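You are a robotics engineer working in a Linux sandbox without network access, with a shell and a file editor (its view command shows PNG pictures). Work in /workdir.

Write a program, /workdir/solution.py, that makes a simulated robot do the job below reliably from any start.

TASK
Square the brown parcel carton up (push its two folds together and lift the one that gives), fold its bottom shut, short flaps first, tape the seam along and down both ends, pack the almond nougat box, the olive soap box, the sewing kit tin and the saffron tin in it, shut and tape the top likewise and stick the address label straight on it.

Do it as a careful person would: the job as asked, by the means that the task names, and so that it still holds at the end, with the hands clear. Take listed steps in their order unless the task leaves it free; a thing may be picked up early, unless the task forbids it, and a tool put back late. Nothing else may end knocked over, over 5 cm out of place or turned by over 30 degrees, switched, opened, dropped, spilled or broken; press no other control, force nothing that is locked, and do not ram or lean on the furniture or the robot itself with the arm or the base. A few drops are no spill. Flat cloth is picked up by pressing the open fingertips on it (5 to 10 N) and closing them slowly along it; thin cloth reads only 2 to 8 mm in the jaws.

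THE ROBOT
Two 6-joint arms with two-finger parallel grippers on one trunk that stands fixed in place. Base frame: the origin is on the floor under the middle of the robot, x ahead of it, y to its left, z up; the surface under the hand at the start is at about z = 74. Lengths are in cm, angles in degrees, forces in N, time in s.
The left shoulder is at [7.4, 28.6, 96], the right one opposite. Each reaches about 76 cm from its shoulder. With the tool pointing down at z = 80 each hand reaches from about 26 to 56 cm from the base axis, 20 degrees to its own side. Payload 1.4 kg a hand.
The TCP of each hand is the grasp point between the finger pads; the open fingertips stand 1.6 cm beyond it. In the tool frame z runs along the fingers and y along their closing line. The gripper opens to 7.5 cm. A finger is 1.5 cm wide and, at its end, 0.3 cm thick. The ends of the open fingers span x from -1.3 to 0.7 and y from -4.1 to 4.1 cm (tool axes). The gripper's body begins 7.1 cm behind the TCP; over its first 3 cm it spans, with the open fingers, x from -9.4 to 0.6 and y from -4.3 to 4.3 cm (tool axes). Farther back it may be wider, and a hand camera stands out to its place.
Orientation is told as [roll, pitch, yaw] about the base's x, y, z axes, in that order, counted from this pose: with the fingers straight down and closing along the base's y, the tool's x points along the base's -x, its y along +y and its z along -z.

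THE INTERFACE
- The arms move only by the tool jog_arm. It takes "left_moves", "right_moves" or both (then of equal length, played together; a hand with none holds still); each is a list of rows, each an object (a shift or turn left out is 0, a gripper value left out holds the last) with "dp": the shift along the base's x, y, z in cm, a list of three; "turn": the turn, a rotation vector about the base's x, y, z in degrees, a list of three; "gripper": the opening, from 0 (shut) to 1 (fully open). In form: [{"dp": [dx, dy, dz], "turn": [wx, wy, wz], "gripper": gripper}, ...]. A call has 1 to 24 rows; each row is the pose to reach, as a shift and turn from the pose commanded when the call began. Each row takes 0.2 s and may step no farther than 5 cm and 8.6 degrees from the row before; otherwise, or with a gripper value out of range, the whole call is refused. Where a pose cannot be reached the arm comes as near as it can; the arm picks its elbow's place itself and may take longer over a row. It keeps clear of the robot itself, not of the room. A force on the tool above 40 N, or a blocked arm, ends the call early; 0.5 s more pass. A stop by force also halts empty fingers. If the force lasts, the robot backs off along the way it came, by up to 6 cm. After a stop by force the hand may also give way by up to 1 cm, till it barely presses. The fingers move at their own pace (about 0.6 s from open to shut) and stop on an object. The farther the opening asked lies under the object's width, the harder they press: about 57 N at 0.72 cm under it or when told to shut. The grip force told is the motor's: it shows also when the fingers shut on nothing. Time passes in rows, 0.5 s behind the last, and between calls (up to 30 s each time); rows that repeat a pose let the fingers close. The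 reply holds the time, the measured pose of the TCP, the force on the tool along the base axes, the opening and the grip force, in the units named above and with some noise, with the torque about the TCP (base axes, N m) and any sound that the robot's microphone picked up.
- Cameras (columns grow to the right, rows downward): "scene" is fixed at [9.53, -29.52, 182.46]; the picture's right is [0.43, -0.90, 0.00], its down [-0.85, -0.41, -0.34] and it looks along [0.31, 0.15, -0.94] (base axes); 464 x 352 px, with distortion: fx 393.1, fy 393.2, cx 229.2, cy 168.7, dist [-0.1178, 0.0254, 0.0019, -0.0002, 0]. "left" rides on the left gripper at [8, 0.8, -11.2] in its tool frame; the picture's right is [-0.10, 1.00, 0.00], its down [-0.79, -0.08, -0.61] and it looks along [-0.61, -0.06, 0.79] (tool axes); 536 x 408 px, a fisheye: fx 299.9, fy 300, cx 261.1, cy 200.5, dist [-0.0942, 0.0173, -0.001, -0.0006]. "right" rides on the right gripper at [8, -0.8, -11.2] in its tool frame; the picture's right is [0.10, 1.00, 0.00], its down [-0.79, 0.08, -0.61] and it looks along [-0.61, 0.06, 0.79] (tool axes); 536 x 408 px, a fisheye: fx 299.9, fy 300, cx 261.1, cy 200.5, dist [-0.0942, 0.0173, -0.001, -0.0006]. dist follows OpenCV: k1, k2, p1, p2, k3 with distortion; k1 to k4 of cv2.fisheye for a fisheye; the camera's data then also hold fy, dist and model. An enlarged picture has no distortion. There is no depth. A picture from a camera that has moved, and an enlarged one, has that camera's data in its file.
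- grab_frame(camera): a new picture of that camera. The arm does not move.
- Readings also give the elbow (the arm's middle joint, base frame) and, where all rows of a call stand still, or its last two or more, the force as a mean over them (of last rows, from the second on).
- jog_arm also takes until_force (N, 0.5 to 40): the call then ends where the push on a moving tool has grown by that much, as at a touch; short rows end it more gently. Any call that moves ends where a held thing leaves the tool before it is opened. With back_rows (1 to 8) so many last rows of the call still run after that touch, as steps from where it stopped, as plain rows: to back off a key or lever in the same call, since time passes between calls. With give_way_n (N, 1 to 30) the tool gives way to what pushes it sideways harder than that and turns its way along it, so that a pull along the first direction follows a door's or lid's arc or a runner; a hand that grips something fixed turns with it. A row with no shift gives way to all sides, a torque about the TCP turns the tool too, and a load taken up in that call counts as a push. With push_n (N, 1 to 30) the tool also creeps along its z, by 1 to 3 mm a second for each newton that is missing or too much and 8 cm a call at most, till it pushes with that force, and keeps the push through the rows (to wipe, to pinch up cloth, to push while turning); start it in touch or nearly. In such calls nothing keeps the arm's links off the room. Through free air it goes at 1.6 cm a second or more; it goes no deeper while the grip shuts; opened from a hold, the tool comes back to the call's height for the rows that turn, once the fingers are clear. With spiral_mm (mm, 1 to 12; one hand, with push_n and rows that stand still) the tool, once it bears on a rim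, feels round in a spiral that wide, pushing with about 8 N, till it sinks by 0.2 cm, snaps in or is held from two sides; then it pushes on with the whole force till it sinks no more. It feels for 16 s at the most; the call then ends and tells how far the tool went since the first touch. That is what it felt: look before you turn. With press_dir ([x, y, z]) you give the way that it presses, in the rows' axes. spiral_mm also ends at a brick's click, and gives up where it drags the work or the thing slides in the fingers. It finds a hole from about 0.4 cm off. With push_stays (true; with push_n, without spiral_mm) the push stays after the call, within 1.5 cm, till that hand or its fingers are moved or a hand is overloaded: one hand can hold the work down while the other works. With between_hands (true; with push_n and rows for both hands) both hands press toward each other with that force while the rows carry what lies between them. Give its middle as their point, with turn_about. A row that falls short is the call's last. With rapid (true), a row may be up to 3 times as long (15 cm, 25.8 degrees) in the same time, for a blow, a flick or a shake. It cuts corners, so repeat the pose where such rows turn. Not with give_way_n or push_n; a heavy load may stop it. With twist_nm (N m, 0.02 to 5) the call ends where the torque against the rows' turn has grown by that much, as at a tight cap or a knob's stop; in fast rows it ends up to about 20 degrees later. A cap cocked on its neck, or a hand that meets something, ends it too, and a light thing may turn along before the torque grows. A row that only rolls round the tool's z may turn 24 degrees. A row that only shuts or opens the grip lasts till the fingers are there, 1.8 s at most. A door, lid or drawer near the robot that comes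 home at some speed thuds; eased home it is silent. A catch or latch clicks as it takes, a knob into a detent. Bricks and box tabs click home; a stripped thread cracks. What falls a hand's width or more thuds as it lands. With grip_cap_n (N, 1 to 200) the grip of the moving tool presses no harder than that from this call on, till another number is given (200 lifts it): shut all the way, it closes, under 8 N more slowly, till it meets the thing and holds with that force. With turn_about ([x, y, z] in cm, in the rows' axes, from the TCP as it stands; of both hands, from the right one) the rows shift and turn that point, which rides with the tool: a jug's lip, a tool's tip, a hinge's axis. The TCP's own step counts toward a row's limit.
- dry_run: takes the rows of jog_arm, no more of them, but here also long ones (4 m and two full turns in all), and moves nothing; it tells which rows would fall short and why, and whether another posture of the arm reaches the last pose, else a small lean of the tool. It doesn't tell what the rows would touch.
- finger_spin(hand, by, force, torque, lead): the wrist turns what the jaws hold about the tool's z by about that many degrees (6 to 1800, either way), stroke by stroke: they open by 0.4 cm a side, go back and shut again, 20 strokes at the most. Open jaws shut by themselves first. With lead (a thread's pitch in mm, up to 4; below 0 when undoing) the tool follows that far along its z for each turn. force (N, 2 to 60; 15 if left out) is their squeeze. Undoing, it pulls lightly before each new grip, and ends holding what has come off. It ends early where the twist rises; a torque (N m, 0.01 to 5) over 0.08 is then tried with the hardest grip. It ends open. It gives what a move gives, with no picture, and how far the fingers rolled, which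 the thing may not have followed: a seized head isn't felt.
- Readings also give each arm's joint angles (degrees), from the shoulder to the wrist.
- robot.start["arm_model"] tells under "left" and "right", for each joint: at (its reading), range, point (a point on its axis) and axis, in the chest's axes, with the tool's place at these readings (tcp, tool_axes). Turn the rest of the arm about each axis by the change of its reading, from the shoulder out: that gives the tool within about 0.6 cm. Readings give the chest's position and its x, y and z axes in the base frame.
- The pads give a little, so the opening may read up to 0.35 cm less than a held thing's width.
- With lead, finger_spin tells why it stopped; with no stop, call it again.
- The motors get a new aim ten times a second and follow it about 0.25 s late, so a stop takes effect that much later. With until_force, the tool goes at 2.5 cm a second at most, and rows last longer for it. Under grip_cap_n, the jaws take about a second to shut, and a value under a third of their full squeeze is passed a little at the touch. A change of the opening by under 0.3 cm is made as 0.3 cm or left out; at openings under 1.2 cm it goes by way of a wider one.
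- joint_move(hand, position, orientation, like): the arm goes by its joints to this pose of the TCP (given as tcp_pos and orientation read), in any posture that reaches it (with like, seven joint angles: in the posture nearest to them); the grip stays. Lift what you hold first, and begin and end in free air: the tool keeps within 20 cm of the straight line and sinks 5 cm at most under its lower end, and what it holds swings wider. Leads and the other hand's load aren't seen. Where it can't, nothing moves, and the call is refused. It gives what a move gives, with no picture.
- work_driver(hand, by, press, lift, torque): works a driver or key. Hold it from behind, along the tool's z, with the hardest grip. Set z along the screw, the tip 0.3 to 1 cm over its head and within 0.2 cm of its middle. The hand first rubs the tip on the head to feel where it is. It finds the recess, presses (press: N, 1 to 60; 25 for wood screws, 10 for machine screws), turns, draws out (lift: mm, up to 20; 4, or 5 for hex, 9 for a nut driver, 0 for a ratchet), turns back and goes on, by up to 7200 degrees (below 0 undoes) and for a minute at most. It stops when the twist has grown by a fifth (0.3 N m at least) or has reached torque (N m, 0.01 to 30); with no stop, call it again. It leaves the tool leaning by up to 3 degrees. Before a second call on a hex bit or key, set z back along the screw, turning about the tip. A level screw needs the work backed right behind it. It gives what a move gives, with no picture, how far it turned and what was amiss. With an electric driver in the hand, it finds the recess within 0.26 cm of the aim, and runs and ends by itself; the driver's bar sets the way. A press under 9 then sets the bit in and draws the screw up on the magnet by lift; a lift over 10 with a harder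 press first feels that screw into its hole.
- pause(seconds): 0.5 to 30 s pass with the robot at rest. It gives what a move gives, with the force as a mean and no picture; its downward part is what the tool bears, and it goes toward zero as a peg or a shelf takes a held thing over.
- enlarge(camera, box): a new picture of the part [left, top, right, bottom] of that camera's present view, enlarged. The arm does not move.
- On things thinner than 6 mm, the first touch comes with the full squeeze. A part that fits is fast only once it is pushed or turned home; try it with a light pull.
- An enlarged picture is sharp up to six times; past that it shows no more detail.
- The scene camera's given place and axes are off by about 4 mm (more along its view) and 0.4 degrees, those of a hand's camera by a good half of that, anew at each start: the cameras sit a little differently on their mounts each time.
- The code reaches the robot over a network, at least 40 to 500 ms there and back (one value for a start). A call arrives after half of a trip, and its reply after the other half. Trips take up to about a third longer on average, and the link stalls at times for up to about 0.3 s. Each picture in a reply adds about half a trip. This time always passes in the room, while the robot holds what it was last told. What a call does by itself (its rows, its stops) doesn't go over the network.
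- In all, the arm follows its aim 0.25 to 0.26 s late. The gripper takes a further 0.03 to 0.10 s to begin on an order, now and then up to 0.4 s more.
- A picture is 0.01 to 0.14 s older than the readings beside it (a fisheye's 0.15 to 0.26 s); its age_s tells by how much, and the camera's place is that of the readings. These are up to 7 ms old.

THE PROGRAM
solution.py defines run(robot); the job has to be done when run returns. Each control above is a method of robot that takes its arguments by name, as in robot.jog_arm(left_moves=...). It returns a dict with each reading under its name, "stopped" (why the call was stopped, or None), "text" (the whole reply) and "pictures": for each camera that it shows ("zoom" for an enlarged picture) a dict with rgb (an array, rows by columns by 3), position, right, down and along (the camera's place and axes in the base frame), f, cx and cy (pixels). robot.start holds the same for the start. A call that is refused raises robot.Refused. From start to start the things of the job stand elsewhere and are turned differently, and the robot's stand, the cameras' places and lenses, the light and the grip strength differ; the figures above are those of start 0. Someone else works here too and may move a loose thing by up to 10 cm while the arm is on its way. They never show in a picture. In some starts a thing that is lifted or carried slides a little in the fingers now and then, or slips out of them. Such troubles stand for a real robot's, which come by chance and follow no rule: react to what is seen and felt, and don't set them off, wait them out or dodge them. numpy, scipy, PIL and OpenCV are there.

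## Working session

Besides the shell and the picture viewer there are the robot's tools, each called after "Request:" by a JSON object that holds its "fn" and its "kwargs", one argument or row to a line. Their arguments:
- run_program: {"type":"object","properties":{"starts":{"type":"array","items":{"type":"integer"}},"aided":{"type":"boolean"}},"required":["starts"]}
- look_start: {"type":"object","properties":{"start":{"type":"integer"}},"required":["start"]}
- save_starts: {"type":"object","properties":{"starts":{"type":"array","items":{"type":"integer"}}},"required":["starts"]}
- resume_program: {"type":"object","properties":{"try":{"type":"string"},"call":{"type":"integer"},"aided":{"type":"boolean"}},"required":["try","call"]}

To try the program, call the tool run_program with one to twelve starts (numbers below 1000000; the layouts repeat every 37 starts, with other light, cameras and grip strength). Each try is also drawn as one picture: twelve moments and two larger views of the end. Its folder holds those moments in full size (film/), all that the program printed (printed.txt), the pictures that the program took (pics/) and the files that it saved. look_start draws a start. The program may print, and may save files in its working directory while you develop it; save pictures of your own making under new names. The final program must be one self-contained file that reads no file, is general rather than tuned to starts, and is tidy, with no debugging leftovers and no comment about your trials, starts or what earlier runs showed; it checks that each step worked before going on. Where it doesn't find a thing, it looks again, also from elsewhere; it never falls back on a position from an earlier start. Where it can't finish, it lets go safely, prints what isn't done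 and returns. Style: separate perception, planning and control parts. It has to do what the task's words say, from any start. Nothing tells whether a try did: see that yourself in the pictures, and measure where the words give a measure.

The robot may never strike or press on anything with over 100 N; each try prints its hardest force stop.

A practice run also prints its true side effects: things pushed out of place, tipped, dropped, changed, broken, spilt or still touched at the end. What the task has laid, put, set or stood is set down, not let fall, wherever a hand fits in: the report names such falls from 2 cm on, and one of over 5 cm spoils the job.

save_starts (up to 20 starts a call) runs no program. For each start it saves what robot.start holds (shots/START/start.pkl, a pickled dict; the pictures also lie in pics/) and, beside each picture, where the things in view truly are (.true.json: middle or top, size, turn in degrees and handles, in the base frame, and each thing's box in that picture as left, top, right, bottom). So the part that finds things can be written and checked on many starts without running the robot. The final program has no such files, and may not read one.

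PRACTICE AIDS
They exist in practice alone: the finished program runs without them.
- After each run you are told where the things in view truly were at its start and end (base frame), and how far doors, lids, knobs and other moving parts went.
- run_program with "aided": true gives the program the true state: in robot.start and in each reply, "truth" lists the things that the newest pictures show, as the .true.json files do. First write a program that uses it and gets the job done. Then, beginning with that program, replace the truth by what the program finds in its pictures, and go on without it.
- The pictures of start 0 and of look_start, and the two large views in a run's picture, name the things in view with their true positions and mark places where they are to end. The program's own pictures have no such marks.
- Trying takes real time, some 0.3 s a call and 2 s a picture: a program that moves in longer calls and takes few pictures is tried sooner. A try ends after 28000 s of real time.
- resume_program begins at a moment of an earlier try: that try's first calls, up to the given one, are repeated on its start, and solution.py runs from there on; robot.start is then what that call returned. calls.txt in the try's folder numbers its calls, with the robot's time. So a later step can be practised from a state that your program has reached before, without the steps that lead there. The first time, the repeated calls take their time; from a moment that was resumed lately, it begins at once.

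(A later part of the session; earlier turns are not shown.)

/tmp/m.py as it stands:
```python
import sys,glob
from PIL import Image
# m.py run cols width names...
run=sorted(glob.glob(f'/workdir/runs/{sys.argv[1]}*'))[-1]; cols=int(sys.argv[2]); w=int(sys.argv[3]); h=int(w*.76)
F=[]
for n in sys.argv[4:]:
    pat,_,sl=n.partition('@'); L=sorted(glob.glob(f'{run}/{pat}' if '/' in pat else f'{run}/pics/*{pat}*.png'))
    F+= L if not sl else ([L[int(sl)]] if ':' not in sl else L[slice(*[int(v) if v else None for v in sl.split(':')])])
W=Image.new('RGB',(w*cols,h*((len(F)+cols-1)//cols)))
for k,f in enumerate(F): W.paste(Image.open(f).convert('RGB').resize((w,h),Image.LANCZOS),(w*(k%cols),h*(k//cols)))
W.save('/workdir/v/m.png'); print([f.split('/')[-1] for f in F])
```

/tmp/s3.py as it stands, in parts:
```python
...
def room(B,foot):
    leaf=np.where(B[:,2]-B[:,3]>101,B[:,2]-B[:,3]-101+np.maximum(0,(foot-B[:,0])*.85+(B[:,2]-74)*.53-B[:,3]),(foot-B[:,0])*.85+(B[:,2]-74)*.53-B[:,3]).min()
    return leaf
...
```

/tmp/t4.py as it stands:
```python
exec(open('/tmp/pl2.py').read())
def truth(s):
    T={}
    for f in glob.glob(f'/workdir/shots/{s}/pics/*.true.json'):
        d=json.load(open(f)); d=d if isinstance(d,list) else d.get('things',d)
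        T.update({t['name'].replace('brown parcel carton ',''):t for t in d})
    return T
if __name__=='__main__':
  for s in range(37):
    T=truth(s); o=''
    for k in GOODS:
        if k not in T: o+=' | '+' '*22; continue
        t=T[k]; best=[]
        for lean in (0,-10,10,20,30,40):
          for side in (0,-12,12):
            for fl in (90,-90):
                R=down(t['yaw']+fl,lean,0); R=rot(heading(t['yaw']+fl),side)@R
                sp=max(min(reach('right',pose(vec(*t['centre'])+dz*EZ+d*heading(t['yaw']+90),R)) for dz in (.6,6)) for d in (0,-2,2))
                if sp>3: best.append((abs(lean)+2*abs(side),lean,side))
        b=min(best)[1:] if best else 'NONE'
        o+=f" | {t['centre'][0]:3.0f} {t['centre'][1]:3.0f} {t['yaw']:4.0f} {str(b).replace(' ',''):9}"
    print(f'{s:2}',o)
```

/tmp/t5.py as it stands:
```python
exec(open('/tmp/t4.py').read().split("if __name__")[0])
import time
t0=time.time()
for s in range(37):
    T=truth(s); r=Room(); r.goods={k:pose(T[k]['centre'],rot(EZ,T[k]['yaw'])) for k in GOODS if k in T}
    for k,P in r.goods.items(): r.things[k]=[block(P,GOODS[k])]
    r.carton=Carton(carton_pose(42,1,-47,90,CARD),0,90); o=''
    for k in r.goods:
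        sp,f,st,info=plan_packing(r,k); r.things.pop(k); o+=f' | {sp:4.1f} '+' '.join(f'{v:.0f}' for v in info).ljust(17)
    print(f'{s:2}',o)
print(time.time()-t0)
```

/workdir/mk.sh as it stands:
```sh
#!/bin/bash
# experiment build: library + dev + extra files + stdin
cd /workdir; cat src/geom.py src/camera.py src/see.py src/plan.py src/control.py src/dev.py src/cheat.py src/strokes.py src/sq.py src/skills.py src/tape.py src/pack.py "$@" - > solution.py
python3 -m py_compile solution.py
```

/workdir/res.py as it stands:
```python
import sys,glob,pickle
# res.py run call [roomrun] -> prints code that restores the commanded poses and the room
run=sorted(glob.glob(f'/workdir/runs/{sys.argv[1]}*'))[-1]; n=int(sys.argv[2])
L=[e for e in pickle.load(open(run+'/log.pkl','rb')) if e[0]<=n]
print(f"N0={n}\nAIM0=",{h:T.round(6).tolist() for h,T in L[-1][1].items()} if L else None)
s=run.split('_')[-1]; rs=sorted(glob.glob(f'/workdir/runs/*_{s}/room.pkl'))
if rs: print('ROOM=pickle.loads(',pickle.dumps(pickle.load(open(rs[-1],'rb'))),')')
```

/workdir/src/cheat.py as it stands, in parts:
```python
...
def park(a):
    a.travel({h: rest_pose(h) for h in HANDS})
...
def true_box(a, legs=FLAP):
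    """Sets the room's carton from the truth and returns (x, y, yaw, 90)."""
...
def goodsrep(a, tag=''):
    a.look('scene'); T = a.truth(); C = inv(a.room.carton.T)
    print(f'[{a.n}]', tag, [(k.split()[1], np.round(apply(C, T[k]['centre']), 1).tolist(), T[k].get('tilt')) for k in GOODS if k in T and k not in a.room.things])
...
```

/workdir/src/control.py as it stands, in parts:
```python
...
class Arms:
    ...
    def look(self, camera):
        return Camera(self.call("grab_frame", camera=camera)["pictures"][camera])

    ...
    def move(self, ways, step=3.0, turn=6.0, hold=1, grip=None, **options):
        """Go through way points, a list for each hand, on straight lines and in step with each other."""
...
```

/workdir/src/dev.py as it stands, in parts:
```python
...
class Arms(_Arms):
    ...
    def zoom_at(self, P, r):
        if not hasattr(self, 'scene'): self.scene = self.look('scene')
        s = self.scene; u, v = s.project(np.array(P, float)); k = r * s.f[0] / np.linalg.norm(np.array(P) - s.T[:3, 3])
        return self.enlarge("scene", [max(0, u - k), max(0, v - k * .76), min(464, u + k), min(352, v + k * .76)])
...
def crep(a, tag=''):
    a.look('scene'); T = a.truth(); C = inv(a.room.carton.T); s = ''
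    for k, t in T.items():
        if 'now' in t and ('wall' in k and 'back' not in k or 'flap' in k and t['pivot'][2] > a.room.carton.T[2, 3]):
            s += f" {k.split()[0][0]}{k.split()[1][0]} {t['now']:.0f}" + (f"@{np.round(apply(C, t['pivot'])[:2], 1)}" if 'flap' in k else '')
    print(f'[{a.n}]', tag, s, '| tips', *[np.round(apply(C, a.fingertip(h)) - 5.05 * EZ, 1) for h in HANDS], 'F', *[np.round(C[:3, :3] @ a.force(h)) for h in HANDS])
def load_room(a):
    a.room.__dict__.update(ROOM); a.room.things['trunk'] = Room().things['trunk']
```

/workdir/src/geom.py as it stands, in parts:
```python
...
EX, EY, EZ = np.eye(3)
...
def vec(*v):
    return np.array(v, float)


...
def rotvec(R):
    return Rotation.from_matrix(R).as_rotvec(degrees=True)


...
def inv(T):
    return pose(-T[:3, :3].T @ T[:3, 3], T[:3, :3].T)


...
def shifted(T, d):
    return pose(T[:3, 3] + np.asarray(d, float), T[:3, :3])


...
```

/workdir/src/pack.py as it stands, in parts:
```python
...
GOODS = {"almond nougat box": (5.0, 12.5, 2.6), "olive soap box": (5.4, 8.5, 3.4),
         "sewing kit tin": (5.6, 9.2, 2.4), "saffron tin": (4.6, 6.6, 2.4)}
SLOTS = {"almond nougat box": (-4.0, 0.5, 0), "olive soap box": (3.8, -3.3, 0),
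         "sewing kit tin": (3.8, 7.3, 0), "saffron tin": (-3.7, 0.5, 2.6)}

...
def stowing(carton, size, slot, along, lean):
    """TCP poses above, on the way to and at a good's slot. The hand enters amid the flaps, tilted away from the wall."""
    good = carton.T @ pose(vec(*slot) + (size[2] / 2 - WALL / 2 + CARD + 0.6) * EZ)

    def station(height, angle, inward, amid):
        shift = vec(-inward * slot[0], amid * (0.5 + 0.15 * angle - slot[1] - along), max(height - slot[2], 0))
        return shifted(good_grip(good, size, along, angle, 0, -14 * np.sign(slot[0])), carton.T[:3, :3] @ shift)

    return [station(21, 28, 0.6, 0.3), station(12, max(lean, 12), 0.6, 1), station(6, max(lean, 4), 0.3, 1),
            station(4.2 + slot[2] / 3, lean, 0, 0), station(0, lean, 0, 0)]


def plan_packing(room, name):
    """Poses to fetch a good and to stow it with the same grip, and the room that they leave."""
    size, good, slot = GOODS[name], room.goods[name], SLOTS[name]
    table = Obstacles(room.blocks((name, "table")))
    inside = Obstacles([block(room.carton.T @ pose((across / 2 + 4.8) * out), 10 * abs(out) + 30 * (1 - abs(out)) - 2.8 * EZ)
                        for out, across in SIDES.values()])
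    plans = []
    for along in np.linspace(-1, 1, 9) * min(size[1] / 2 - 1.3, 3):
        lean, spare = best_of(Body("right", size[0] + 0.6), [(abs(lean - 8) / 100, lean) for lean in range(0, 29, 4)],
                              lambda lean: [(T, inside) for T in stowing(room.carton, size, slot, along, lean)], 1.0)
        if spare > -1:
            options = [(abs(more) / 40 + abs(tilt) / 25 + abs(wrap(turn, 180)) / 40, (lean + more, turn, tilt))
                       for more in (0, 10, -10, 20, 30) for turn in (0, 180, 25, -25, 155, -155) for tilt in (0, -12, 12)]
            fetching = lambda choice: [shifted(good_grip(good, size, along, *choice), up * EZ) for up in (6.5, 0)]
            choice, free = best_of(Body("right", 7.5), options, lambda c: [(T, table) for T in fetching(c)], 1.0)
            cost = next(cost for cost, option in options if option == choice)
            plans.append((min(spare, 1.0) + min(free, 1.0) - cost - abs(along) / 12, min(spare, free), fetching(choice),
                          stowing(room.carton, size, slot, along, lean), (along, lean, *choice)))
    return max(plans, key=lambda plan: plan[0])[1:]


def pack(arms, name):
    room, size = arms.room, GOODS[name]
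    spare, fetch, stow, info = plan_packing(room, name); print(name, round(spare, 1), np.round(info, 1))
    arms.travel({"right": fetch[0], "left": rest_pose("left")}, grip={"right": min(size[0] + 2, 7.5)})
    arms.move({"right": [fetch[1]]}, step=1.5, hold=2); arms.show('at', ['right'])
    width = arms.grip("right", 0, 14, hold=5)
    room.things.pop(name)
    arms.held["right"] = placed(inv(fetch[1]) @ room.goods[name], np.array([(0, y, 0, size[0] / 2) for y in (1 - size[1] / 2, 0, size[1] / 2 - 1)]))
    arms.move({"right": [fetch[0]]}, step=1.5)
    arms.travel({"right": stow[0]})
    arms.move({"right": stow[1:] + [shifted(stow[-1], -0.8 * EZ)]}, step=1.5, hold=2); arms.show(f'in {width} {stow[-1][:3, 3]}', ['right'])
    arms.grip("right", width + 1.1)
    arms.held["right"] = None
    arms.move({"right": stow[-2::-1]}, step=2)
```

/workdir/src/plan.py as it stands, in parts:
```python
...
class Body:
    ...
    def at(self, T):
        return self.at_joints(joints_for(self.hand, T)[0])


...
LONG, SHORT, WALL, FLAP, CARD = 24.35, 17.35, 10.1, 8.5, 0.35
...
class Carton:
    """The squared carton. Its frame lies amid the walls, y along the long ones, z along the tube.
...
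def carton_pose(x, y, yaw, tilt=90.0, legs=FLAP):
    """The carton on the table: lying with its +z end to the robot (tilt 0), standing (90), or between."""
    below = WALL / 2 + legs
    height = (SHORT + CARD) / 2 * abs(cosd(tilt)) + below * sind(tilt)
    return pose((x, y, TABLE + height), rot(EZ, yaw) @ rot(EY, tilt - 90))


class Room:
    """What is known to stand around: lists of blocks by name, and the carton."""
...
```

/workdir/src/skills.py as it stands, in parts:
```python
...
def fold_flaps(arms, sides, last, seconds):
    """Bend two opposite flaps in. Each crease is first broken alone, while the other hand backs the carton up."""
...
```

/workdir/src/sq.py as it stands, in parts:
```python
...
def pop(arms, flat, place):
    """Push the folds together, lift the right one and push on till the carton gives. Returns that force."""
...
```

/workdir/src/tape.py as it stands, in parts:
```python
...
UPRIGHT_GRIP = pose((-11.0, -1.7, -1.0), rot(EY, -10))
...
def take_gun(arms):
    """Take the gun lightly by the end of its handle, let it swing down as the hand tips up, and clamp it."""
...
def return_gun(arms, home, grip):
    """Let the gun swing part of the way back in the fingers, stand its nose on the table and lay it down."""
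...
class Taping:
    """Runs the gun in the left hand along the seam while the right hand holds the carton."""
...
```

```bash
cd /workdir; ./mk.sh /tmp/r.py <<'EOF'
def run(robot):
    a=Arms(robot,Room()); load_room(a); a.room.things.pop("almond nougat box")
    a.room.carton=Carton(carton_pose(42.2,1,-45.8,90,CARD),0,90)
    for name in list(GOODS)[1:]: pack(a,name)
    park(a); true_box(a,CARD); goodsrep(a)
    fold_flaps(a,dict(left='left',right='right'),140,15); true_box(a,CARD)
    fold_flaps(a,dict(left='near',right='far'),100,8); true_box(a,CARD)
    if min(t['now'] for k,t in a.truth().items() if 'top flap' in k)<35: return
    home=a.room.gun; t=Taping(a,take_gun(a)); t.run(); a.zoom_at(a.room.carton.T[:3,3],20)
    return_gun(a,home,UPRIGHT_GRIP); park(a); true_box(a,CARD); a.zoom_at(a.room.carton.T[:3,3],20)
EOF
```

```text
(no output)
```

Request:
{"fn": "resume_program", "kwargs": {
  "try": "108_start7",
  "call": 201,
  "aided": true
}}

```text
start 7: the program ran to its end; ended at 626 s after 56 calls; force stops 2, the hardest at 43 N; side effects: parcel back top is still touched; parcel front top is still touched; picture: runs/111_start7/film.png
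truly, at the start (base frame, cm): brown parcel carton middle [46.0, 4.5, 74.2], turned -90.0 degrees; almond nougat box middle [60.4, -43.7, 75.3], turned -1.0 degrees; brown parcel carton inside top [41.5, 4.5, 82.8], turned -90.0 degrees; olive soap box middle [39.0, -31.2, 75.7], turned -88.0 degrees; sewing kit tin middle [51.2, -30.5, 75.2], turned -71.0 degrees; saffron tin middle [36.4, -46.7, 75.2], turned -98.0 degrees; address label middle [50.5, 42.5, 81.5], turned -90.0 degrees; drawer front panel middle [38.3, -70.0, 77.6], turned -90.0 degrees; softener insert middle [42.5, -53.6, 75.9], turned -87.0 degrees; label feeder middle [53.1, 42.5, 77.7], turned -90.0 degrees; liquid detergent gate middle [55.0, -54.0, 76.8], turned -85.0 degrees; red tape gun middle [49.4, 26.5, 76.9], turned 0.0 degrees; soap drawer body middle [54.6, -70.0, 76.4], turned -90.0 degrees; bleach insert middle [41.5, -85.9, 75.9], turned -94.0 degrees; brown parcel carton left bottom flap middle [37.0, 8.0, 74.9], turned to 0.0 degrees (shut 90.0, open 0.0); brown parcel carton left wall middle [46.0, 8.0, 74.9], turned to 2.0 degrees (shut 90.0, open 0.0)
truly, at the end (base frame, cm): brown parcel carton middle [49.0, -5.1, 79.2], turned -140.0 degrees; almond nougat box middle [40.6, 4.4, 76.0], turned -53.0 degrees; brown parcel carton inside top [43.4, 1.5, 74.8], turned -140.0 degrees; olive soap box middle [45.0, -2.0, 76.3], turned -52.0 degrees; sewing kit tin middle [51.4, 2.8, 77.6], turned -51.0 degrees; saffron tin middle [40.5, 3.4, 78.5], turned -52.0 degrees; address label middle [50.5, 42.5, 81.5], turned -90.0 degrees; brown parcel carton front top flap middle [49.0, -5.1, 88.6], turned to 0.4 degrees (shut 90.0, open 0.0); brown parcel carton back top flap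 middle [37.8, 7.0, 88.5], turned to 11.5 degrees (shut 90.0, open 0.0); brown parcel carton back wall middle [37.3, 7.6, 79.2], turned to 92.3 degrees (shut 90.0, open 0.0); brown parcel carton left top flap middle [49.4, 6.4, 85.4], turned to 70.5 degrees (shut 90.0, open 0.0); brown parcel carton right top flap middle [37.0, -3.8, 83.1], turned to 101.0 degrees (shut 90.0, open 0.0); brown parcel carton front bottom flap middle [46.2, -1.9, 74.2], turned to 90.0 degrees (shut 90.0, open 0.0); brown parcel carton back bottom flap middle [40.1, 4.4, 74.2], turned to 90.0 degrees (shut 90.0, open 0.0); brown parcel carton left bottom flap middle [49.2, 6.2, 74.5], turned to 89.7 degrees (shut 90.0, open 0.0); brown parcel carton right wall middle [33.9, -6.6, 79.2], turned to 87.7 degrees (shut 90.0, open 0.0)
truly, parts that move: brown parcel carton left bottom flap turns from 90 (shut) to 0 (open) degrees: 0 at the start, 0 to 89.8 on the way, 89.7 at the end; brown parcel carton left wall turns from 90 (shut) to 0 (open) degrees: 2 at the start, 2 to 90.8 on the way, 90.8 at the end; brown parcel carton back top flap turns from 90 (shut) to 0 (open) degrees: 1.1 at the start, 1.1 to 14.1 on the way, 11.5 at the end; brown parcel carton back wall turns from 90 (shut) to 0 (open) degrees: 89.2 at the start, 89.2 to 92.3 on the way, 92.3 at the end; brown parcel carton left top flap turns from 90 (shut) to 0 (open) degrees: 1.2 at the start, -4.3 to 117 on the way, 70.5 at the end; brown parcel carton right top flap turns from 90 (shut) to 0 (open) degrees: -0 at the start, -0 to 165.4 on the way, 101 at the end; brown parcel carton right wall turns from 90 (shut) to 0 (open) degrees: 90.8 at the start, 87.7 to 90.8 on the way, 87.7 at the end; brown parcel carton front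 top flap turns from 90 (shut) to 0 (open) degrees: 1.4 at the start, 0.4 to 9.5 on the way, 0.4 at the end
6.3] e[0.1 0.  0.3] r[-0. -0. -0.] F[0. 0. 0.] o7.37
[207] in 5.42 [44.6  -1.97 77.3 ] | r [45.7 -0.4 78.3] e[1.1 1.6 1.8] r[ 4. -3.  0.] F[-1. -1.  2.] o5.42
sewing kit tin 0.3 [-0.8 28.  28.   0.   0. ]
[211] at | r [ 50.8 -30.8  76.4] e[ 0.3 -0.1  0.4] r[ 0. -1. -0.] F[ 0. -0.  1.] o7.5
[215] in 5.6 [49.54  2.84 77.3 ] | r [50.   3.4 79. ] e[0.4 0.5 2.5] r[ 1. -1.  0.] F[-3. -3.  8.] o5.59
saffron tin 1.0 [0. 4. 4. 0. 0.]
[219] at | r [ 36.5 -46.8  76.4] e[ 0.1 -0.1  0.4] r[-1. -0. -0.] F[1. 0. 1.] o6.69
[223] in 4.58 [39.98  4.   79.9 ] | r [39.8  3.8 80. ] e[-0.2 -0.2  0.9] r[-0.  0.  0.] F[4. 2. 4.] o4.56
true box 42.5 1.6 -46.6
[229]  [('nougat', [-3.9, 0.1, -3.4], 0), ('soap', [3.9, -0.9, -3.1], 3), ('kit', [4.1, 7.0, -1.8], 22), ('tin', [-3.3, -0.6, -0.9], 0)]
styles {'left': (20, 25, 35, 35), 'right': (0, 0, 45, 35)} 0.2
[233] broken  lt 6@[-0.1 12.1] rt 59@[  0.1 -12.3] lw 91 rw 91 ft 1@[ 8.7 -0.1] bt 1@[-8.7  0. ] | tips [-0.4 11.8  3. ] [ 0.1 -6.4  3.5] F [-3. -0. -0.] [ 1. -4.  2.]
[236] broken  rt 36@[  0.1 -12.4] lt 62@[-0.1 12. ] rw 91 bt 1@[-8.7 -0.1] ft 1@[ 8.7 -0.3] | tips [-0.2  6.3  2.7] [ -0.  -10.3   3. ] F [1. 6. 3.] [-2.  0.  1.]
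[240] last  rt 163@[  0.1 -12.4] rw 91 lt 117@[-0.1 12. ] ft 1@[ 8.7 -0.3] bt 1@[-8.7 -0.1] | tips [ 3.   7.2 -1.8] [-0.  -9.8 -5.6] F [ 1. -5. 10.] [0. 1. 1.]
[243] let go  lt 70@[-0.1 12. ] rt 101@[  0.1 -12.4] bt 1@[-8.7 -0.1] ft 1@[ 8.7 -0.3] rw 91 | tips [0.1 4.9 6.4] [ 0.  -5.6  6.9] F [-1. -0. -1.] [-0.  1. -1.]
true box 42.4 1.5 -46.6
styles {'left': (0, 0, 45, 35), 'right': (-80, -25, 35, 35)} 2.0
[247] broken  ft 10@[7.2 0.1] bt 4@[-10.2   0.5] lt 70@[-1.5 12.4] rt 101@[ -1.6 -12. ] rw 91 | tips [-10.2  -0.6   2.7] [6.4 1.3 3.3] F [-3. -0. -0.] [10.  0.  5.]
[250] broken  ft 0@[10.  -0.2] bt 14@[-7.4  0.2] lt 71@[ 2.  12.2] rt 101@[  0.5 -12.2] rw 88 | tips [-6.8 -0.5  2.5] [9.8 1.  3. ] F [-16.  -0.  12.] [10. -2.  1.]
  STOP 252 stopped in row 21 (left hand): the force on the tool passed its limit at 40 N (the readings are from after the
[253] last  ft 0@[9.3 0.3] bt 11@[-8.   0.6] lt 71@[ 1.3 12.6] rt 101@[  0.1 -11.8] rw 88 | tips [-9.1 -0.4  2.4] [9.6 2.  1.9] F [-3. -0.  4.] [ 2. -0.  1.]
  STOP 255 stopped in row 5 (left hand): the force on the tool passed its limit at 43 N (the readings are from after the 
[256] let go  ft 0@[9.3 0.3] bt 12@[-7.9  0.5] lt 70@[ 1.3 12.6] rt 101@[  0.1 -11.8] rw 88 | tips [-9.2 -0.5  2.3] [9.8 2.1 2. ] F [-1.  1.  4.] [ 1. -0.  1.]
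true box 43.2 1.2 -48.5
```

```bash
cd /workdir; ls runs/111_start7/film; sed -n '200,225p' runs/111_start7/calls.txt | cut -c1-100; python3 /tmp/m.py 108 2 500 scene@-4:
```

```text
00_456s.png
01_481s.png
02_507s.png
03_539s.png
04_539s.png
05_562s.png
06_571s.png
07_590s.png
08_603s.png
09_616s.png
10_626s.png
11_626s.png
200 456.4 s grab_frame
201 456.5 s grab_frame
202 459.8 s jog_arm
203 461.7 s jog_arm
204 464.7 s jog_arm
205 466.4 s jog_arm
206 471.3 s jog_arm
207 475.9 s jog_arm
208 477.2 s jog_arm
209 480.8 s jog_arm
210 485.1 s jog_arm
211 487.1 s jog_arm
212 490.1 s jog_arm
213 491.9 s jog_arm
214 496.7 s jog_arm
215 501.2 s jog_arm
216 503.0 s jog_arm
217 506.6 s jog_arm
218 511.7 s jog_arm
219 513.6 s jog_arm
220 516.8 s jog_arm
221 518.5 s jog_arm
222 523.4 s jog_arm
223 527.8 s jog_arm
224 529.1 s jog_arm
225 532.3 s jog_arm
['268_scene.png', '278_scene.png', '279_scene.png', '280_scene.png']
```

```bash
cd /workdir
python3 - <<'E'
p='/workdir/src/pack.py'; s=open(p).read()
s=s.replace('"olive soap box": (3.8, -3.3, 0)','"olive soap box": (3.8, -0.2, 0)').replace('(3.8, 7.3, 0)','(3.8, 5.8, 0)')
s=s.replace('for along in np.linspace(-1, 1, 9) * min(size[1] / 2 - 1.3, 3):','for along in (0.7,):')
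s=s.replace("arms.move({\"right\": [fetch[0]]}, step=1.5)\n","arms.move({\"right\": [fetch[0]]}, step=1.5); goodsrep(arms, 'lifted')\n")
s=s.replace('''    arms.move({"right": stow[-2::-1]}, step=2)''','''    if name == "olive soap box":
        slot, carton = SLOTS[name], room.carton
        behind = stowing(carton, size, (slot[0], 5.9, 0), 0, 24)[-1]
        arms.move({"right": [stow[-2]]}, step=2, hold=0)
        arms.move({"right": [shifted(behind, 4.2 * EZ), shifted(behind, 0.2 * EZ), shifted(stowing(carton, size, slot, 0, 4)[-1], 0.2 * EZ), stow[2]]}, step=1.5, grip={"right": 3.0})
        stow = stow[:3]
    arms.move({"right": stow[-2::-1]}, step=2)''')
open(p,'w').write(s)
E
./mk.sh /tmp/r.py <<'EOF'
def run(robot):
    a=Arms(robot,Room()); load_room(a); a.room.things.pop("almond nougat box")
    a.room.carton=Carton(carton_pose(42.2,1,-45.8,90,CARD),0,90)
    for name in list(GOODS)[1:]: pack(a,name)
    park(a); true_box(a,CARD); goodsrep(a)
    fold_flaps(a,dict(left='left',right='right'),140,20); true_box(a,CARD)
    if min(t['now'] for k,t in a.truth().items() if k in ('left top flap','right top flap'))<78: return
    fold_flaps(a,dict(left='near',right='far'),100,8); true_box(a,CARD)
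    if min(t['now'] for k,t in a.truth().items() if 'top flap' in k)<35: return
    home=a.room.gun; t=Taping(a,take_gun(a)); t.run(); a.zoom_at(a.room.carton.T[:3,3],20)
    return_gun(a,home,UPRIGHT_GRIP); park(a); true_box(a,CARD); a.zoom_at(a.room.carton.T[:3,3],20)
EOF
python3 /tmp/t5.py 2>&1 | cut -c1-130 | sed -n '4p;8p;17,18p;38p'
```

```text
 3  |  0.6 1 8 8 180 0       |  0.7 1 4 4 0 0         |  0.3 1 28 28 0 0       |  0.3 1 8 38 155 -12   
 7  |  0.6 1 8 8 0 -12       |  0.7 1 4 4 0 0         |  0.3 1 28 28 0 0       |  1.0 1 8 8 0 0        
16  |  0.6 1 8 8 0 0         |  0.7 1 4 4 0 0         |  0.3 1 28 18 180 -12   |  1.0 1 8 18 0 0       
17  |  0.6 1 8 8 0 0         |  0.7 1 4 24 0 0        |  0.3 1 28 48 180 0     |  0.6 1 8 38 25 12     
1.170018196105957
```

Request:
{"fn": "resume_program", "kwargs": {
  "try": "108_start7",
  "call": 201,
  "aided": true
}}

```text
start 7: the program ran to its end; ended at 599 s after 50 calls; force stops 0; side effects: none; picture: runs/112_start7/film.png
truly, at the start (base frame, cm): brown parcel carton middle [46.0, 4.5, 74.2], turned -90.0 degrees; almond nougat box middle [60.4, -43.7, 75.3], turned -1.0 degrees; brown parcel carton inside top [41.5, 4.5, 82.8], turned -90.0 degrees; olive soap box middle [39.0, -31.2, 75.7], turned -88.0 degrees; sewing kit tin middle [51.2, -30.5, 75.2], turned -71.0 degrees; saffron tin middle [36.4, -46.7, 75.2], turned -98.0 degrees; address label middle [50.5, 42.5, 81.5], turned -90.0 degrees; drawer front panel middle [38.3, -70.0, 77.6], turned -90.0 degrees; softener insert middle [42.5, -53.6, 75.9], turned -87.0 degrees; label feeder middle [53.1, 42.5, 77.7], turned -90.0 degrees; liquid detergent gate middle [55.0, -54.0, 76.8], turned -85.0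 degrees; red tape gun middle [49.4, 26.5, 76.9], turned 0.0 degrees; soap drawer body middle [54.6, -70.0, 76.4], turned -90.0 degrees; bleach insert middle [41.5, -85.9, 75.9], turned -94.0 degrees; brown parcel carton left bottom flap middle [37.0, 8.0, 74.9], turned to 0.0 degrees (shut 90.0, open 0.0); brown parcel carton left wall middle [46.0, 8.0, 74.9], turned to 2.0 degrees (shut 90.0, open 0.0)
truly, at the end (base frame, cm): brown parcel carton middle [48.9, -5.5, 79.2], turned -138.0 degrees; almond nougat box middle [40.6, 4.1, 76.0], turned -49.0 degrees; olive soap box middle [46.5, -2.0, 76.3], turned -48.0 degrees; sewing kit tin middle [50.6, 3.7, 78.0], turned -48.0 degrees; saffron tin middle [40.0, 4.2, 78.5], turned -46.0 degrees; address label middle [50.5, 42.5, 81.5], turned -90.0 degrees; brown parcel carton left top flap middle [49.2, 6.7, 85.8], turned to 63.9 degrees (shut 90.0, open 0.0); brown parcel carton right top flap middle [37.2, -4.4, 82.9], turned to 103.1 degrees (shut 90.0, open 0.0); brown parcel carton back top flap middle [37.4, 7.5, 88.6], turned to 1.0 degrees (shut 90.0, open 0.0); brown parcel carton front top flap middle [48.8, -5.4, 88.6], turned to 1.4 degrees (shut 90.0, open 0.0); brown parcel carton left wall middle [52.1, 9.2, 79.2], turned to 90.8 degrees (shut 90.0, open 0.0); brown parcel carton right wall middle [34.1, -7.2, 79.2], turned to 90.8 degrees (shut 90.0, open 0.0); brown parcel carton back wall middle [37.3, 7.5, 79.2], turned to 89.2 degrees (shut 90.0, open 0.0); brown parcel carton left bottom flap middle [48.9, 6.4, 74.5], turned to 89.7 degrees (shut 90.0, open 0.0); brown parcel carton back bottom flap middle [40.3, 4.4, 74.2], turned to 90.0 degrees (shut 90.0, open 0.0); brown parcel carton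 front bottom flap middle [45.9, -2.3, 74.2], turned to 90.0 degrees (shut 90.0, open 0.0)
truly, parts that move: brown parcel carton left bottom flap turns from 90 (shut) to 0 (open) degrees: 0 at the start, 0 to 89.9 on the way, 89.7 at the end; brown parcel carton left wall turns from 90 (shut) to 0 (open) degrees: 2 at the start, 2 to 90.8 on the way, 90.8 at the end; brown parcel carton back top flap turns from 90 (shut) to 0 (open) degrees: 1.1 at the start, 1 to 1.1 on the way, 1 at the end; brown parcel carton back wall turns from 90 (shut) to 0 (open) degrees: 89.2 at the start, 89.2 to 89.2 on the way, 89.2 at the end; brown parcel carton left top flap turns from 90 (shut) to 0 (open) degrees: 1.2 at the start, -4.7 to 106.8 on the way, 63.9 at the end; brown parcel carton right top flap turns from 90 (shut) to 0 (open) degrees: -0 at the start, -0 to 168.2 on the way, 103.1 at the end; brown parcel carton right wall turns from 90 (shut) to 0 (open) degrees: 90.8 at the start, 90.8 to 90.8 on the way, 90.8 at the end; brown parcel carton right bottom flap turns from 90 (shut) to 0 (open) degrees: 89.9 at the start, 89.7 to 89.9 on the way, 89.7 at the end
olive soap box 0.7 [0.7 4.  4.  0.  0. ]
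[203] at | r [ 39.8 -31.1  76.3] e[0.1 0.  0.3] r[-0. -0. -0.] F[0. 0. 0.] o7.37
[206] lifted [('nougat', [-4.0, 0.1, -3.4], 0), ('soap', [20.5, -25.0, 2.1], 1)]
[209] in 5.42 [45.21 -1.38 77.3 ] | r [46.  -0.  77.8] e[0.8 1.3 1.3] r[ 3. -3.  0.] F[2. 2. 1.] o5.42
sewing kit tin 0.3 [ 0.7 28.  28.   0.   0. ]
[216] at | r [ 51.8 -30.1  76.2] e[-0.1  0.2  0.2] r[-0.  0. -0.] F[ 1.  1. -0.] o7.49
[219] lifted [('nougat', [-4.5, -1.1, -3.4], 0), ('soap', [4.0, -1.4, -3.1], 3), ('kit', [28.2, -15.7, 1.4], 1)]
[221] in 5.59 [49.51  2.81 77.3 ] | r [49.9  3.7 78.8] e[0.4 0.9 2.3] r[ 1. -2. -0.] F[-3. -2.  6.] o5.59
saffron tin 1.0 [0.7 8.  8.  0.  0. ]
[225] at | r [ 37.  -46.8  76.1] e[-0.1  0.   0.1] r[-0.  0. -0.] F[0. 0. 1.] o6.69
[228] lifted [('nougat', [-3.3, 1.0, -3.4], 0), ('soap', [5.2, 1.1, -3.1], 3), ('kit', [3.7, 7.8, -1.3], 29), ('tin', [29.5, -37.2, 1.7], 1)]
[230] in 4.58 [40.48  4.49 79.9 ] | r [40.3  4.7 79.8] e[-0.1  0.3  0.7] r[-0.  1. -0.] F[ 1. -0.  3.] o4.58
true box 43.2 1.0 -48.2
[236]  [('nougat', [-4.0, 0.1, -3.4], 0), ('soap', [4.6, 0.5, -3.1], 3), ('kit', [3.0, 7.4, -1.4], 29), ('tin', [-4.5, -0.3, -0.9], 0)]
styles {'left': (20, 25, 22, 35), 'right': (0, 0, 45, 35)} 0.2
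[240] broken  lt 14@[-0.1 12.1] rt 60@[  0.1 -12.2] lw 91 rw 91 ft 1@[ 8.7 -0.1] bt 1@[-8.7  0. ] | tips [-0.2 11.8  3.1] [-0.3 -7.   2.9] F [-2.  2.  1.] [-0. -6.  4.]
[243] broken  rt 37@[  0.1 -12.2] lt 62@[-0.1 12.1] rw 91 bt 1@[-8.7 -0.1] ft 1@[ 8.7 -0.1] | tips [-0.4  6.6  2.6] [ -0.4 -10.2   2.7] F [1. 6. 3.] [-0. -0.  0.]
[247] last  rt 166@[  0.1 -12.2] rw 91 lt 107@[-0.2 12.2] ft 1@[ 8.7 -0.1] bt 1@[-8.7 -0.1] | tips [ 3.2  7.8 -0.9] [-0.4 -9.8 -5.9] F [-1. -4. 14.] [0. 3. 1.]
[250] let go  lt 64@[-0.1 12.1] rt 103@[  0.1 -12.2] bt 1@[-8.7 -0.1] ft 1@[ 8.7 -0.1] rw 91 | tips [0.1 5.  6.1] [-0.3 -5.5  6.6] F [-5. -3. -2.] [ 1.  1. -3.]
true box 43.1 1.0 -48.2
```

```bash
cd /workdir; python3 res.py 112_start7 209 > /tmp/r2.py; ./mk.sh /tmp/r2.py <<'EOF'
def run(robot):
    a=Arms(robot,Room()); load_room(a)
    a.room.carton=c=Carton(carton_pose(42.2,1,-45.8,90,CARD),0,90); C=inv(c.T)
    a.zoom_at(vec(42,-2,88),16); a.look('right'); crep(a); a.room.things.pop('olive soap box'); goodsrep(a)
    T=a.aim['right']
    for up in (1,2,3,4,6,8,10):
        a.move({'right':[shifted(T,up*EZ)]},hold=2); A=C@a.at('right'); B=C@a.aim['right']
        print(up,np.round(A[:3,3],1),np.round(A[:3,3]-B[:3,3],1),np.round(rotvec(A[:3,:3]@B[:3,:3].T),1))
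EOF
```

```text
(no output)
```

Request:
{"fn": "resume_program", "kwargs": {
  "try": "112_start7",
  "call": 209,
  "aided": true
}}

```text
start 7: the program ran to its end; ended at 485 s after 12 calls; force stops 0; side effects: parcel soap is still touched; picture: runs/113_start7/film.png
truly, at the start (base frame, cm): brown parcel carton middle [46.0, 4.5, 74.2], turned -90.0 degrees; almond nougat box middle [60.4, -43.7, 75.3], turned -1.0 degrees; brown parcel carton inside top [41.5, 4.5, 82.8], turned -90.0 degrees; olive soap box middle [39.0, -31.2, 75.7], turned -88.0 degrees; sewing kit tin middle [51.2, -30.5, 75.2], turned -71.0 degrees; saffron tin middle [36.4, -46.7, 75.2], turned -98.0 degrees; address label middle [50.5, 42.5, 81.5], turned -90.0 degrees; drawer front panel middle [38.3, -70.0, 77.6], turned -90.0 degrees; softener insert middle [42.5, -53.6, 75.9], turned -87.0 degrees; label feeder middle [53.1, 42.5, 77.7], turned -90.0 degrees; liquid detergent gate middle [55.0, -54.0, 76.8], turned -85.0 degrees; red tape gun middle [49.4, 26.5, 76.9], turned 0.0 degrees; soap drawer body middle [54.6, -70.0, 76.4], turned -90.0 degrees; bleach insert middle [41.5, -85.9, 75.9], turned -94.0 degrees; brown parcel carton left bottom flap middle [37.0, 8.0, 74.9], turned to 0.0 degrees (shut 90.0, open 0.0); brown parcel carton left wall middle [46.0, 8.0, 74.9], turned to 2.0 degrees (shut 90.0, open 0.0)
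truly, at the end (base frame, cm): brown parcel carton middle [48.2, -5.3, 79.2], turned -135.0 degrees; almond nougat box middle [39.5, 3.9, 76.0], turned -47.0 degrees; brown parcel carton inside top [42.1, 0.8, 74.8], turned -135.0 degrees; olive soap box middle [44.9, -1.4, 86.5], turned -45.0 degrees; sewing kit tin middle [51.2, -30.5, 75.2], turned -71.0 degrees; saffron tin middle [36.4, -46.7, 75.2], turned -98.0 degrees; address label middle [50.5, 42.5, 81.5], turned -90.0 degrees; brown parcel carton front top flap middle [48.1, -5.2, 88.6], turned to 1.4 degrees (shut 90.0, open 0.0); brown parcel carton left top flap middle [50.8, 9.5, 88.2], turned to 0.2 degrees (shut 90.0, open 0.0); brown parcel carton back top flap middle [36.2, 7.1, 88.6], turned to 1.1 degrees (shut 90.0, open 0.0); brown parcel carton front bottom flap middle [45.2, -2.2, 74.2], turned to 90.1 degrees (shut 90.0, open 0.0); brown parcel carton right top flap middle [33.6, -7.7, 88.2], turned to -0.0 degrees (shut 90.0, open 0.0); brown parcel carton left wall middle [50.8, 9.5, 79.2], turned to 90.8 degrees (shut 90.0, open 0.0); brown parcel carton back wall middle [36.2, 7.2, 79.2], turned to 89.2 degrees (shut 90.0, open 0.0); brown parcel carton left bottom flap middle [47.7, 6.5, 74.6], turned to 89.8 degrees (shut 90.0, open 0.0); brown parcel carton back bottom flap middle [39.2, 4.1, 74.2], turned to 90.1 degrees (shut 90.0, open 0.0)
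truly, parts that move: brown parcel carton left bottom flap turns from 90 (shut) to 0 (open) degrees: 0 at the start, 0 to 89.9 on the way, 89.8 at the end; brown parcel carton left wall turns from 90 (shut) to 0 (open) degrees: 2 at the start, 2 to 90.8 on the way, 90.8 at the end; brown parcel carton back top flap turns from 90 (shut) to 0 (open) degrees: 1.1 at the start, 1.1 to 1.1 on the way, 1.1 at the end; brown parcel carton back wall turns from 90 (shut) to 0 (open) degrees: 89.2 at the start, 89.2 to 89.2 on the way, 89.2 at the end; brown parcel carton left top flap turns from 90 (shut) to 0 (open) degrees: 1.2 at the start, -2.2 to 1.2 on the way, 0.2 at the end; brown parcel carton right top flap turns from 90 (shut) to 0 (open) degrees: -0 at the start, -0 to -0 on the way, -0 at the end; brown parcel carton right wall turns from 90 (shut) to 0 (open) degrees: 90.8 at the start, 90.8 to 90.8 on the way, 90.8 at the end; brown parcel carton right bottom flap turns from 90 (shut) to 0 (open) degrees: 89.9 at the start, 89.8 to 89.9 on the way, 89.8 at the end
[213]   lw 91 ft 1@[ 8.7 -0.1] rw 91 lt -2@[-0.1 12.1] | tips [-32.2   6.8  21.8] [ 3.8  2.5 -8.1] F [ 0.  1. -0.] [1. 2. 0.]
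[214]  [('soap', [3.7, 1.3, -2.0], 15)]
1 [ 3.4  1.5 -1.3] [-0.4  1.   0.6] [ 2.8 -0.2  0.4]
2 [ 3.3  0.7 -0.9] [-0.5  0.2 -0. ] [ 1.  -0.   0.4]
3 [ 3.3  0.4 -0.3] [-0.5 -0.1 -0.4] [ 0.1 -0.1  0.4]
4 [3.4 0.5 0.7] [-0.4  0.  -0.4] [ 0.1 -0.1  0.4]
6 [3.4 0.5 2.5] [-0.4  0.  -0.6] [ 0.1 -0.1  0.4]
8 [3.4 0.7 5. ] [-0.4  0.2 -0.1] [ 0.4 -0.1  0.4]
10 [3.4 0.9 7.6] [-0.4  0.4  0.5] [ 1.1 -0.   0.5]
```

```bash
cd /workdir; python3 /tmp/m.py 113 2 640 zoom right
```

```text
['258_zoom.png', '259_right.png']
```

View /workdir/v/m.png

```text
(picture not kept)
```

```bash
cd /workdir
python3 - <<'E'
p='/workdir/src/pack.py'; s=open(p).read()
s=s.replace('"olive soap box": (3.8, -0.2, 0)','"olive soap box": (3.8, -3.3, 0)').replace('(3.8, 5.8, 0)','(3.8, 6.8, 0)')
s=s.replace('for along in (0.7,):','for along in np.linspace(-1, 1, 9) * min(size[1] / 2 - 1.3, 3):')
s=s.replace("; goodsrep(arms, 'lifted')","")
a=s.index('    if name == "olive soap box"'); b=s.index('    arms.move({"right": stow[-2::-1]}')
s=s[:a]+s[b:]
s=s.replace('stow[1:] + [shifted(stow[-1], -0.8 * EZ)]','stow[1:]').replace('WALL / 2 + CARD + 0.6) * EZ','WALL / 2 + CARD + 1.0) * EZ')
open(p,'w').write(s)
E
python3 /tmp/t5.py 2>&1 | cut -c1-130 | sed -n '4p;8p;17,18p;38p'
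./mk.sh /tmp/r.py <<'EOF'
def run(robot):
    a=Arms(robot,Room()); load_room(a); a.room.things.pop("almond nougat box")
    a.room.carton=Carton(carton_pose(42.2,1,-45.8,90,CARD),0,90)
    for name in list(GOODS)[1:]: pack(a,name)
    park(a); true_box(a,CARD); goodsrep(a)
    fold_flaps(a,dict(left='left',right='right'),140,20); true_box(a,CARD)
    if min(t['now'] for k,t in a.truth().items() if k in ('left top flap','right top flap'))<78: return
    fold_flaps(a,dict(left='near',right='far'),100,8); true_box(a,CARD)
    if min(t['now'] for k,t in a.truth().items() if 'top flap' in k)<35: return
    home=a.room.gun; t=Taping(a,take_gun(a)); t.run(); a.zoom_at(a.room.carton.T[:3,3],20)
    return_gun(a,home,UPRIGHT_GRIP); park(a); true_box(a,CARD); a.zoom_at(a.room.carton.T[:3,3],20)
EOF
head -c 20 /tmp/r.py
```

```text
 3  |  0.6 0 4 4 180 0       |  0.7 3 0 0 0 0         |  0.3 -1 28 28 0 0      | -0.1 1 8 38 155 -12   
 7  |  0.6 0 4 4 0 -12       |  0.7 3 0 0 0 0         |  0.3 -1 28 28 0 0      |  1.1 0 4 4 0 0        
16  |  0.6 0 4 4 0 0         |  0.7 3 0 0 0 0         |  0.5 -3 12 12 180 -12  |  1.1 0 4 14 0 0       
17  |  0.6 0 4 4 0 0         |  0.7 3 0 30 0 0        |  0.3 -1 28 48 180 0    |  0.5 1 8 38 25 12     
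10.883045434951782
N0=201
AIM0= {'left'
```

Request:
{"fn": "resume_program", "kwargs": {
  "try": "108_start7",
  "call": 201,
  "aided": true
}}

```text
start 7: the program ran to its end; ended at 594 s after 43 calls; force stops 0; side effects: none; picture: runs/114_start7/film.png
truly, at the start (base frame, cm): brown parcel carton middle [46.0, 4.5, 74.2], turned -90.0 degrees; almond nougat box middle [60.4, -43.7, 75.3], turned -1.0 degrees; brown parcel carton inside top [41.5, 4.5, 82.8], turned -90.0 degrees; olive soap box middle [39.0, -31.2, 75.7], turned -88.0 degrees; sewing kit tin middle [51.2, -30.5, 75.2], turned -71.0 degrees; saffron tin middle [36.4, -46.7, 75.2], turned -98.0 degrees; address label middle [50.5, 42.5, 81.5], turned -90.0 degrees; drawer front panel middle [38.3, -70.0, 77.6], turned -90.0 degrees; softener insert middle [42.5, -53.6, 75.9], turned -87.0 degrees; label feeder middle [53.1, 42.5, 77.7], turned -90.0 degrees; liquid detergent gate middle [55.0, -54.0, 76.8], turned -85.0 degrees; red tape gun middle [49.4, 26.5, 76.9], turned 0.0 degrees; soap drawer body middle [54.6, -70.0, 76.4], turned -90.0 degrees; bleach insert middle [41.5, -85.9, 75.9], turned -94.0 degrees; brown parcel carton left bottom flap middle [37.0, 8.0, 74.9], turned to 0.0 degrees (shut 90.0, open 0.0); brown parcel carton left wall middle [46.0, 8.0, 74.9], turned to 2.0 degrees (shut 90.0, open 0.0)
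truly, at the end (base frame, cm): brown parcel carton middle [48.1, -5.3, 79.2], turned -135.0 degrees; almond nougat box middle [39.5, 3.9, 76.0], turned -47.0 degrees; olive soap box middle [43.9, -2.8, 76.3], turned -47.0 degrees; sewing kit tin middle [50.1, 3.0, 77.5], turned -49.0 degrees; saffron tin middle [39.8, 3.9, 78.5], turned -47.0 degrees; address label middle [50.5, 42.5, 81.5], turned -90.0 degrees; brown parcel carton left top flap middle [47.8, 6.7, 85.3], turned to 71.5 degrees (shut 90.0, open 0.0); brown parcel carton right top flap middle [36.5, -4.7, 83.0], turned to 101.7 degrees (shut 90.0, open 0.0); brown parcel carton back top flap middle [36.2, 7.2, 88.6], turned to 1.1 degrees (shut 90.0, open 0.0); brown parcel carton front top flap middle [48.1, -5.2, 88.6], turned to 1.4 degrees (shut 90.0, open 0.0); brown parcel carton left wall middle [50.8, 9.5, 79.2], turned to 90.8 degrees (shut 90.0, open 0.0); brown parcel carton right wall middle [33.5, -7.6, 79.2], turned to 90.8 degrees (shut 90.0, open 0.0); brown parcel carton back wall middle [36.1, 7.2, 79.2], turned to 89.2 degrees (shut 90.0, open 0.0); brown parcel carton left bottom flap middle [47.7, 6.5, 74.5], turned to 89.7 degrees (shut 90.0, open 0.0); brown parcel carton back bottom flap middle [39.2, 4.1, 74.2], turned to 90.0 degrees (shut 90.0, open 0.0); brown parcel carton front bottom flap middle [45.1, -2.2, 74.2], turned to 90.0 degrees (shut 90.0, open 0.0)
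truly, parts that move: brown parcel carton left bottom flap turns from 90 (shut) to 0 (open) degrees: 0 at the start, 0 to 89.8 on the way, 89.7 at the end; brown parcel carton left wall turns from 90 (shut) to 0 (open) degrees: 2 at the start, 2 to 90.8 on the way, 90.8 at the end; brown parcel carton back top flap turns from 90 (shut) to 0 (open) degrees: 1.1 at the start, 1.1 to 1.1 on the way, 1.1 at the end; brown parcel carton back wall turns from 90 (shut) to 0 (open) degrees: 89.2 at the start, 89.2 to 89.2 on the way, 89.2 at the end; brown parcel carton left top flap turns from 90 (shut) to 0 (open) degrees: 1.2 at the start, -3.2 to 118.6 on the way, 71.5 at the end; brown parcel carton right top flap turns from 90 (shut) to 0 (open) degrees: -0 at the start, -0 to 166 on the way, 101.7 at the end; brown parcel carton right wall turns from 90 (shut) to 0 (open) degrees: 90.8 at the start, 90.8 to 90.8 on the way, 90.8 at the end; brown parcel carton front top flap turns from 90 (shut) to 0 (open) degrees: 1.4 at the start, 1.4 to 1.4 on the way, 1.4 at the end
olive soap box 0.7 [3. 0. 0. 0. 0.]
[203] at | r [ 42.  -31.1  76.3] e[0.1 0.  0.3] r[-0. -0. -0.] F[-0.  0.  0.] o7.37
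[207] in 5.42 [44.6  -1.97 77.7 ] | r [45.5 -0.6 78.4] e[0.9 1.4 0.8] r[ 3. -3.  0.] F[2. 3. 1.] o5.42
sewing kit tin 0.3 [-0.8 28.  28.   0.   0. ]
[211] at | r [ 50.7 -30.8  76.4] e[ 0.2 -0.1  0.4] r[-0. -0.  0.] F[-0. -0.  1.] o7.5
[215] in 5.6 [49.19  2.49 77.7 ] | r [49.4  2.9 79. ] e[0.2 0.4 1.3] r[ 1. -1.  0.] F[-2. -1.  4.] o5.59
saffron tin 1.1 [1. 8. 8. 0. 0.]
[219] at | r [ 37.5 -47.   76.4] e[ 0.1 -0.2  0.4] r[-1. -0.  0.] F[-0.  0. -0.] o6.69
[223] in 4.58 [40.7  4.7 80.3] | r [40.8  4.8 80.8] e[0.1 0.1 0.5] r[ 0. -0.  0.] F[-0. -1.  1.] o4.58
true box 42.3 1.1 -45.8
[229]  [('nougat', [-3.9, 0.1, -3.4], 0), ('soap', [3.9, -1.4, -3.1], 3), ('kit', [4.2, 7.0, -1.9], 21), ('tin', [-3.7, 0.3, -0.9], 0)]
styles {'left': (20, 25, 35, 35), 'right': (0, 0, 45, 35)} 0.2
[233] broken  lt 6@[-0.1 12.1] rt 58@[  0.1 -12.2] lw 91 rw 91 ft 1@[ 8.6 -0.1] bt 1@[-8.7 -0. ] | tips [-0.5 11.8  2.9] [ 0.1 -6.4  3.5] F [-1.  1. -1.] [ 0. -5.  3.]
[236] broken  rt 36@[  0.1 -12.3] lt 63@[-0.1 12. ] rw 91 bt 1@[-8.7 -0.2] ft 1@[ 8.6 -0.3] | tips [-0.3  6.2  2.8] [  0.1 -10.4   2.8] F [2. 6. 2.] [-0.  1.  0.]
[240] last  rt 163@[  0.1 -12.3] rw 91 lt 118@[-0.1 12. ] ft 1@[ 8.6 -0.3] bt 1@[-8.7 -0.2] | tips [ 2.7  7.  -2. ] [-0.1 -9.8 -5.6] F [ 3. -3.  9.] [0. 1. 0.]
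[243] let go  lt 72@[-0.1 12. ] rt 102@[  0.1 -12.3] bt 1@[-8.7 -0.2] ft 1@[ 8.6 -0.3] rw 91 | tips [0.  4.9 6.4] [-0.  -5.6  6.8] F [-1. -0. -1.] [-0. -0. -2.]
true box 42.1 1.0 -45.8
```

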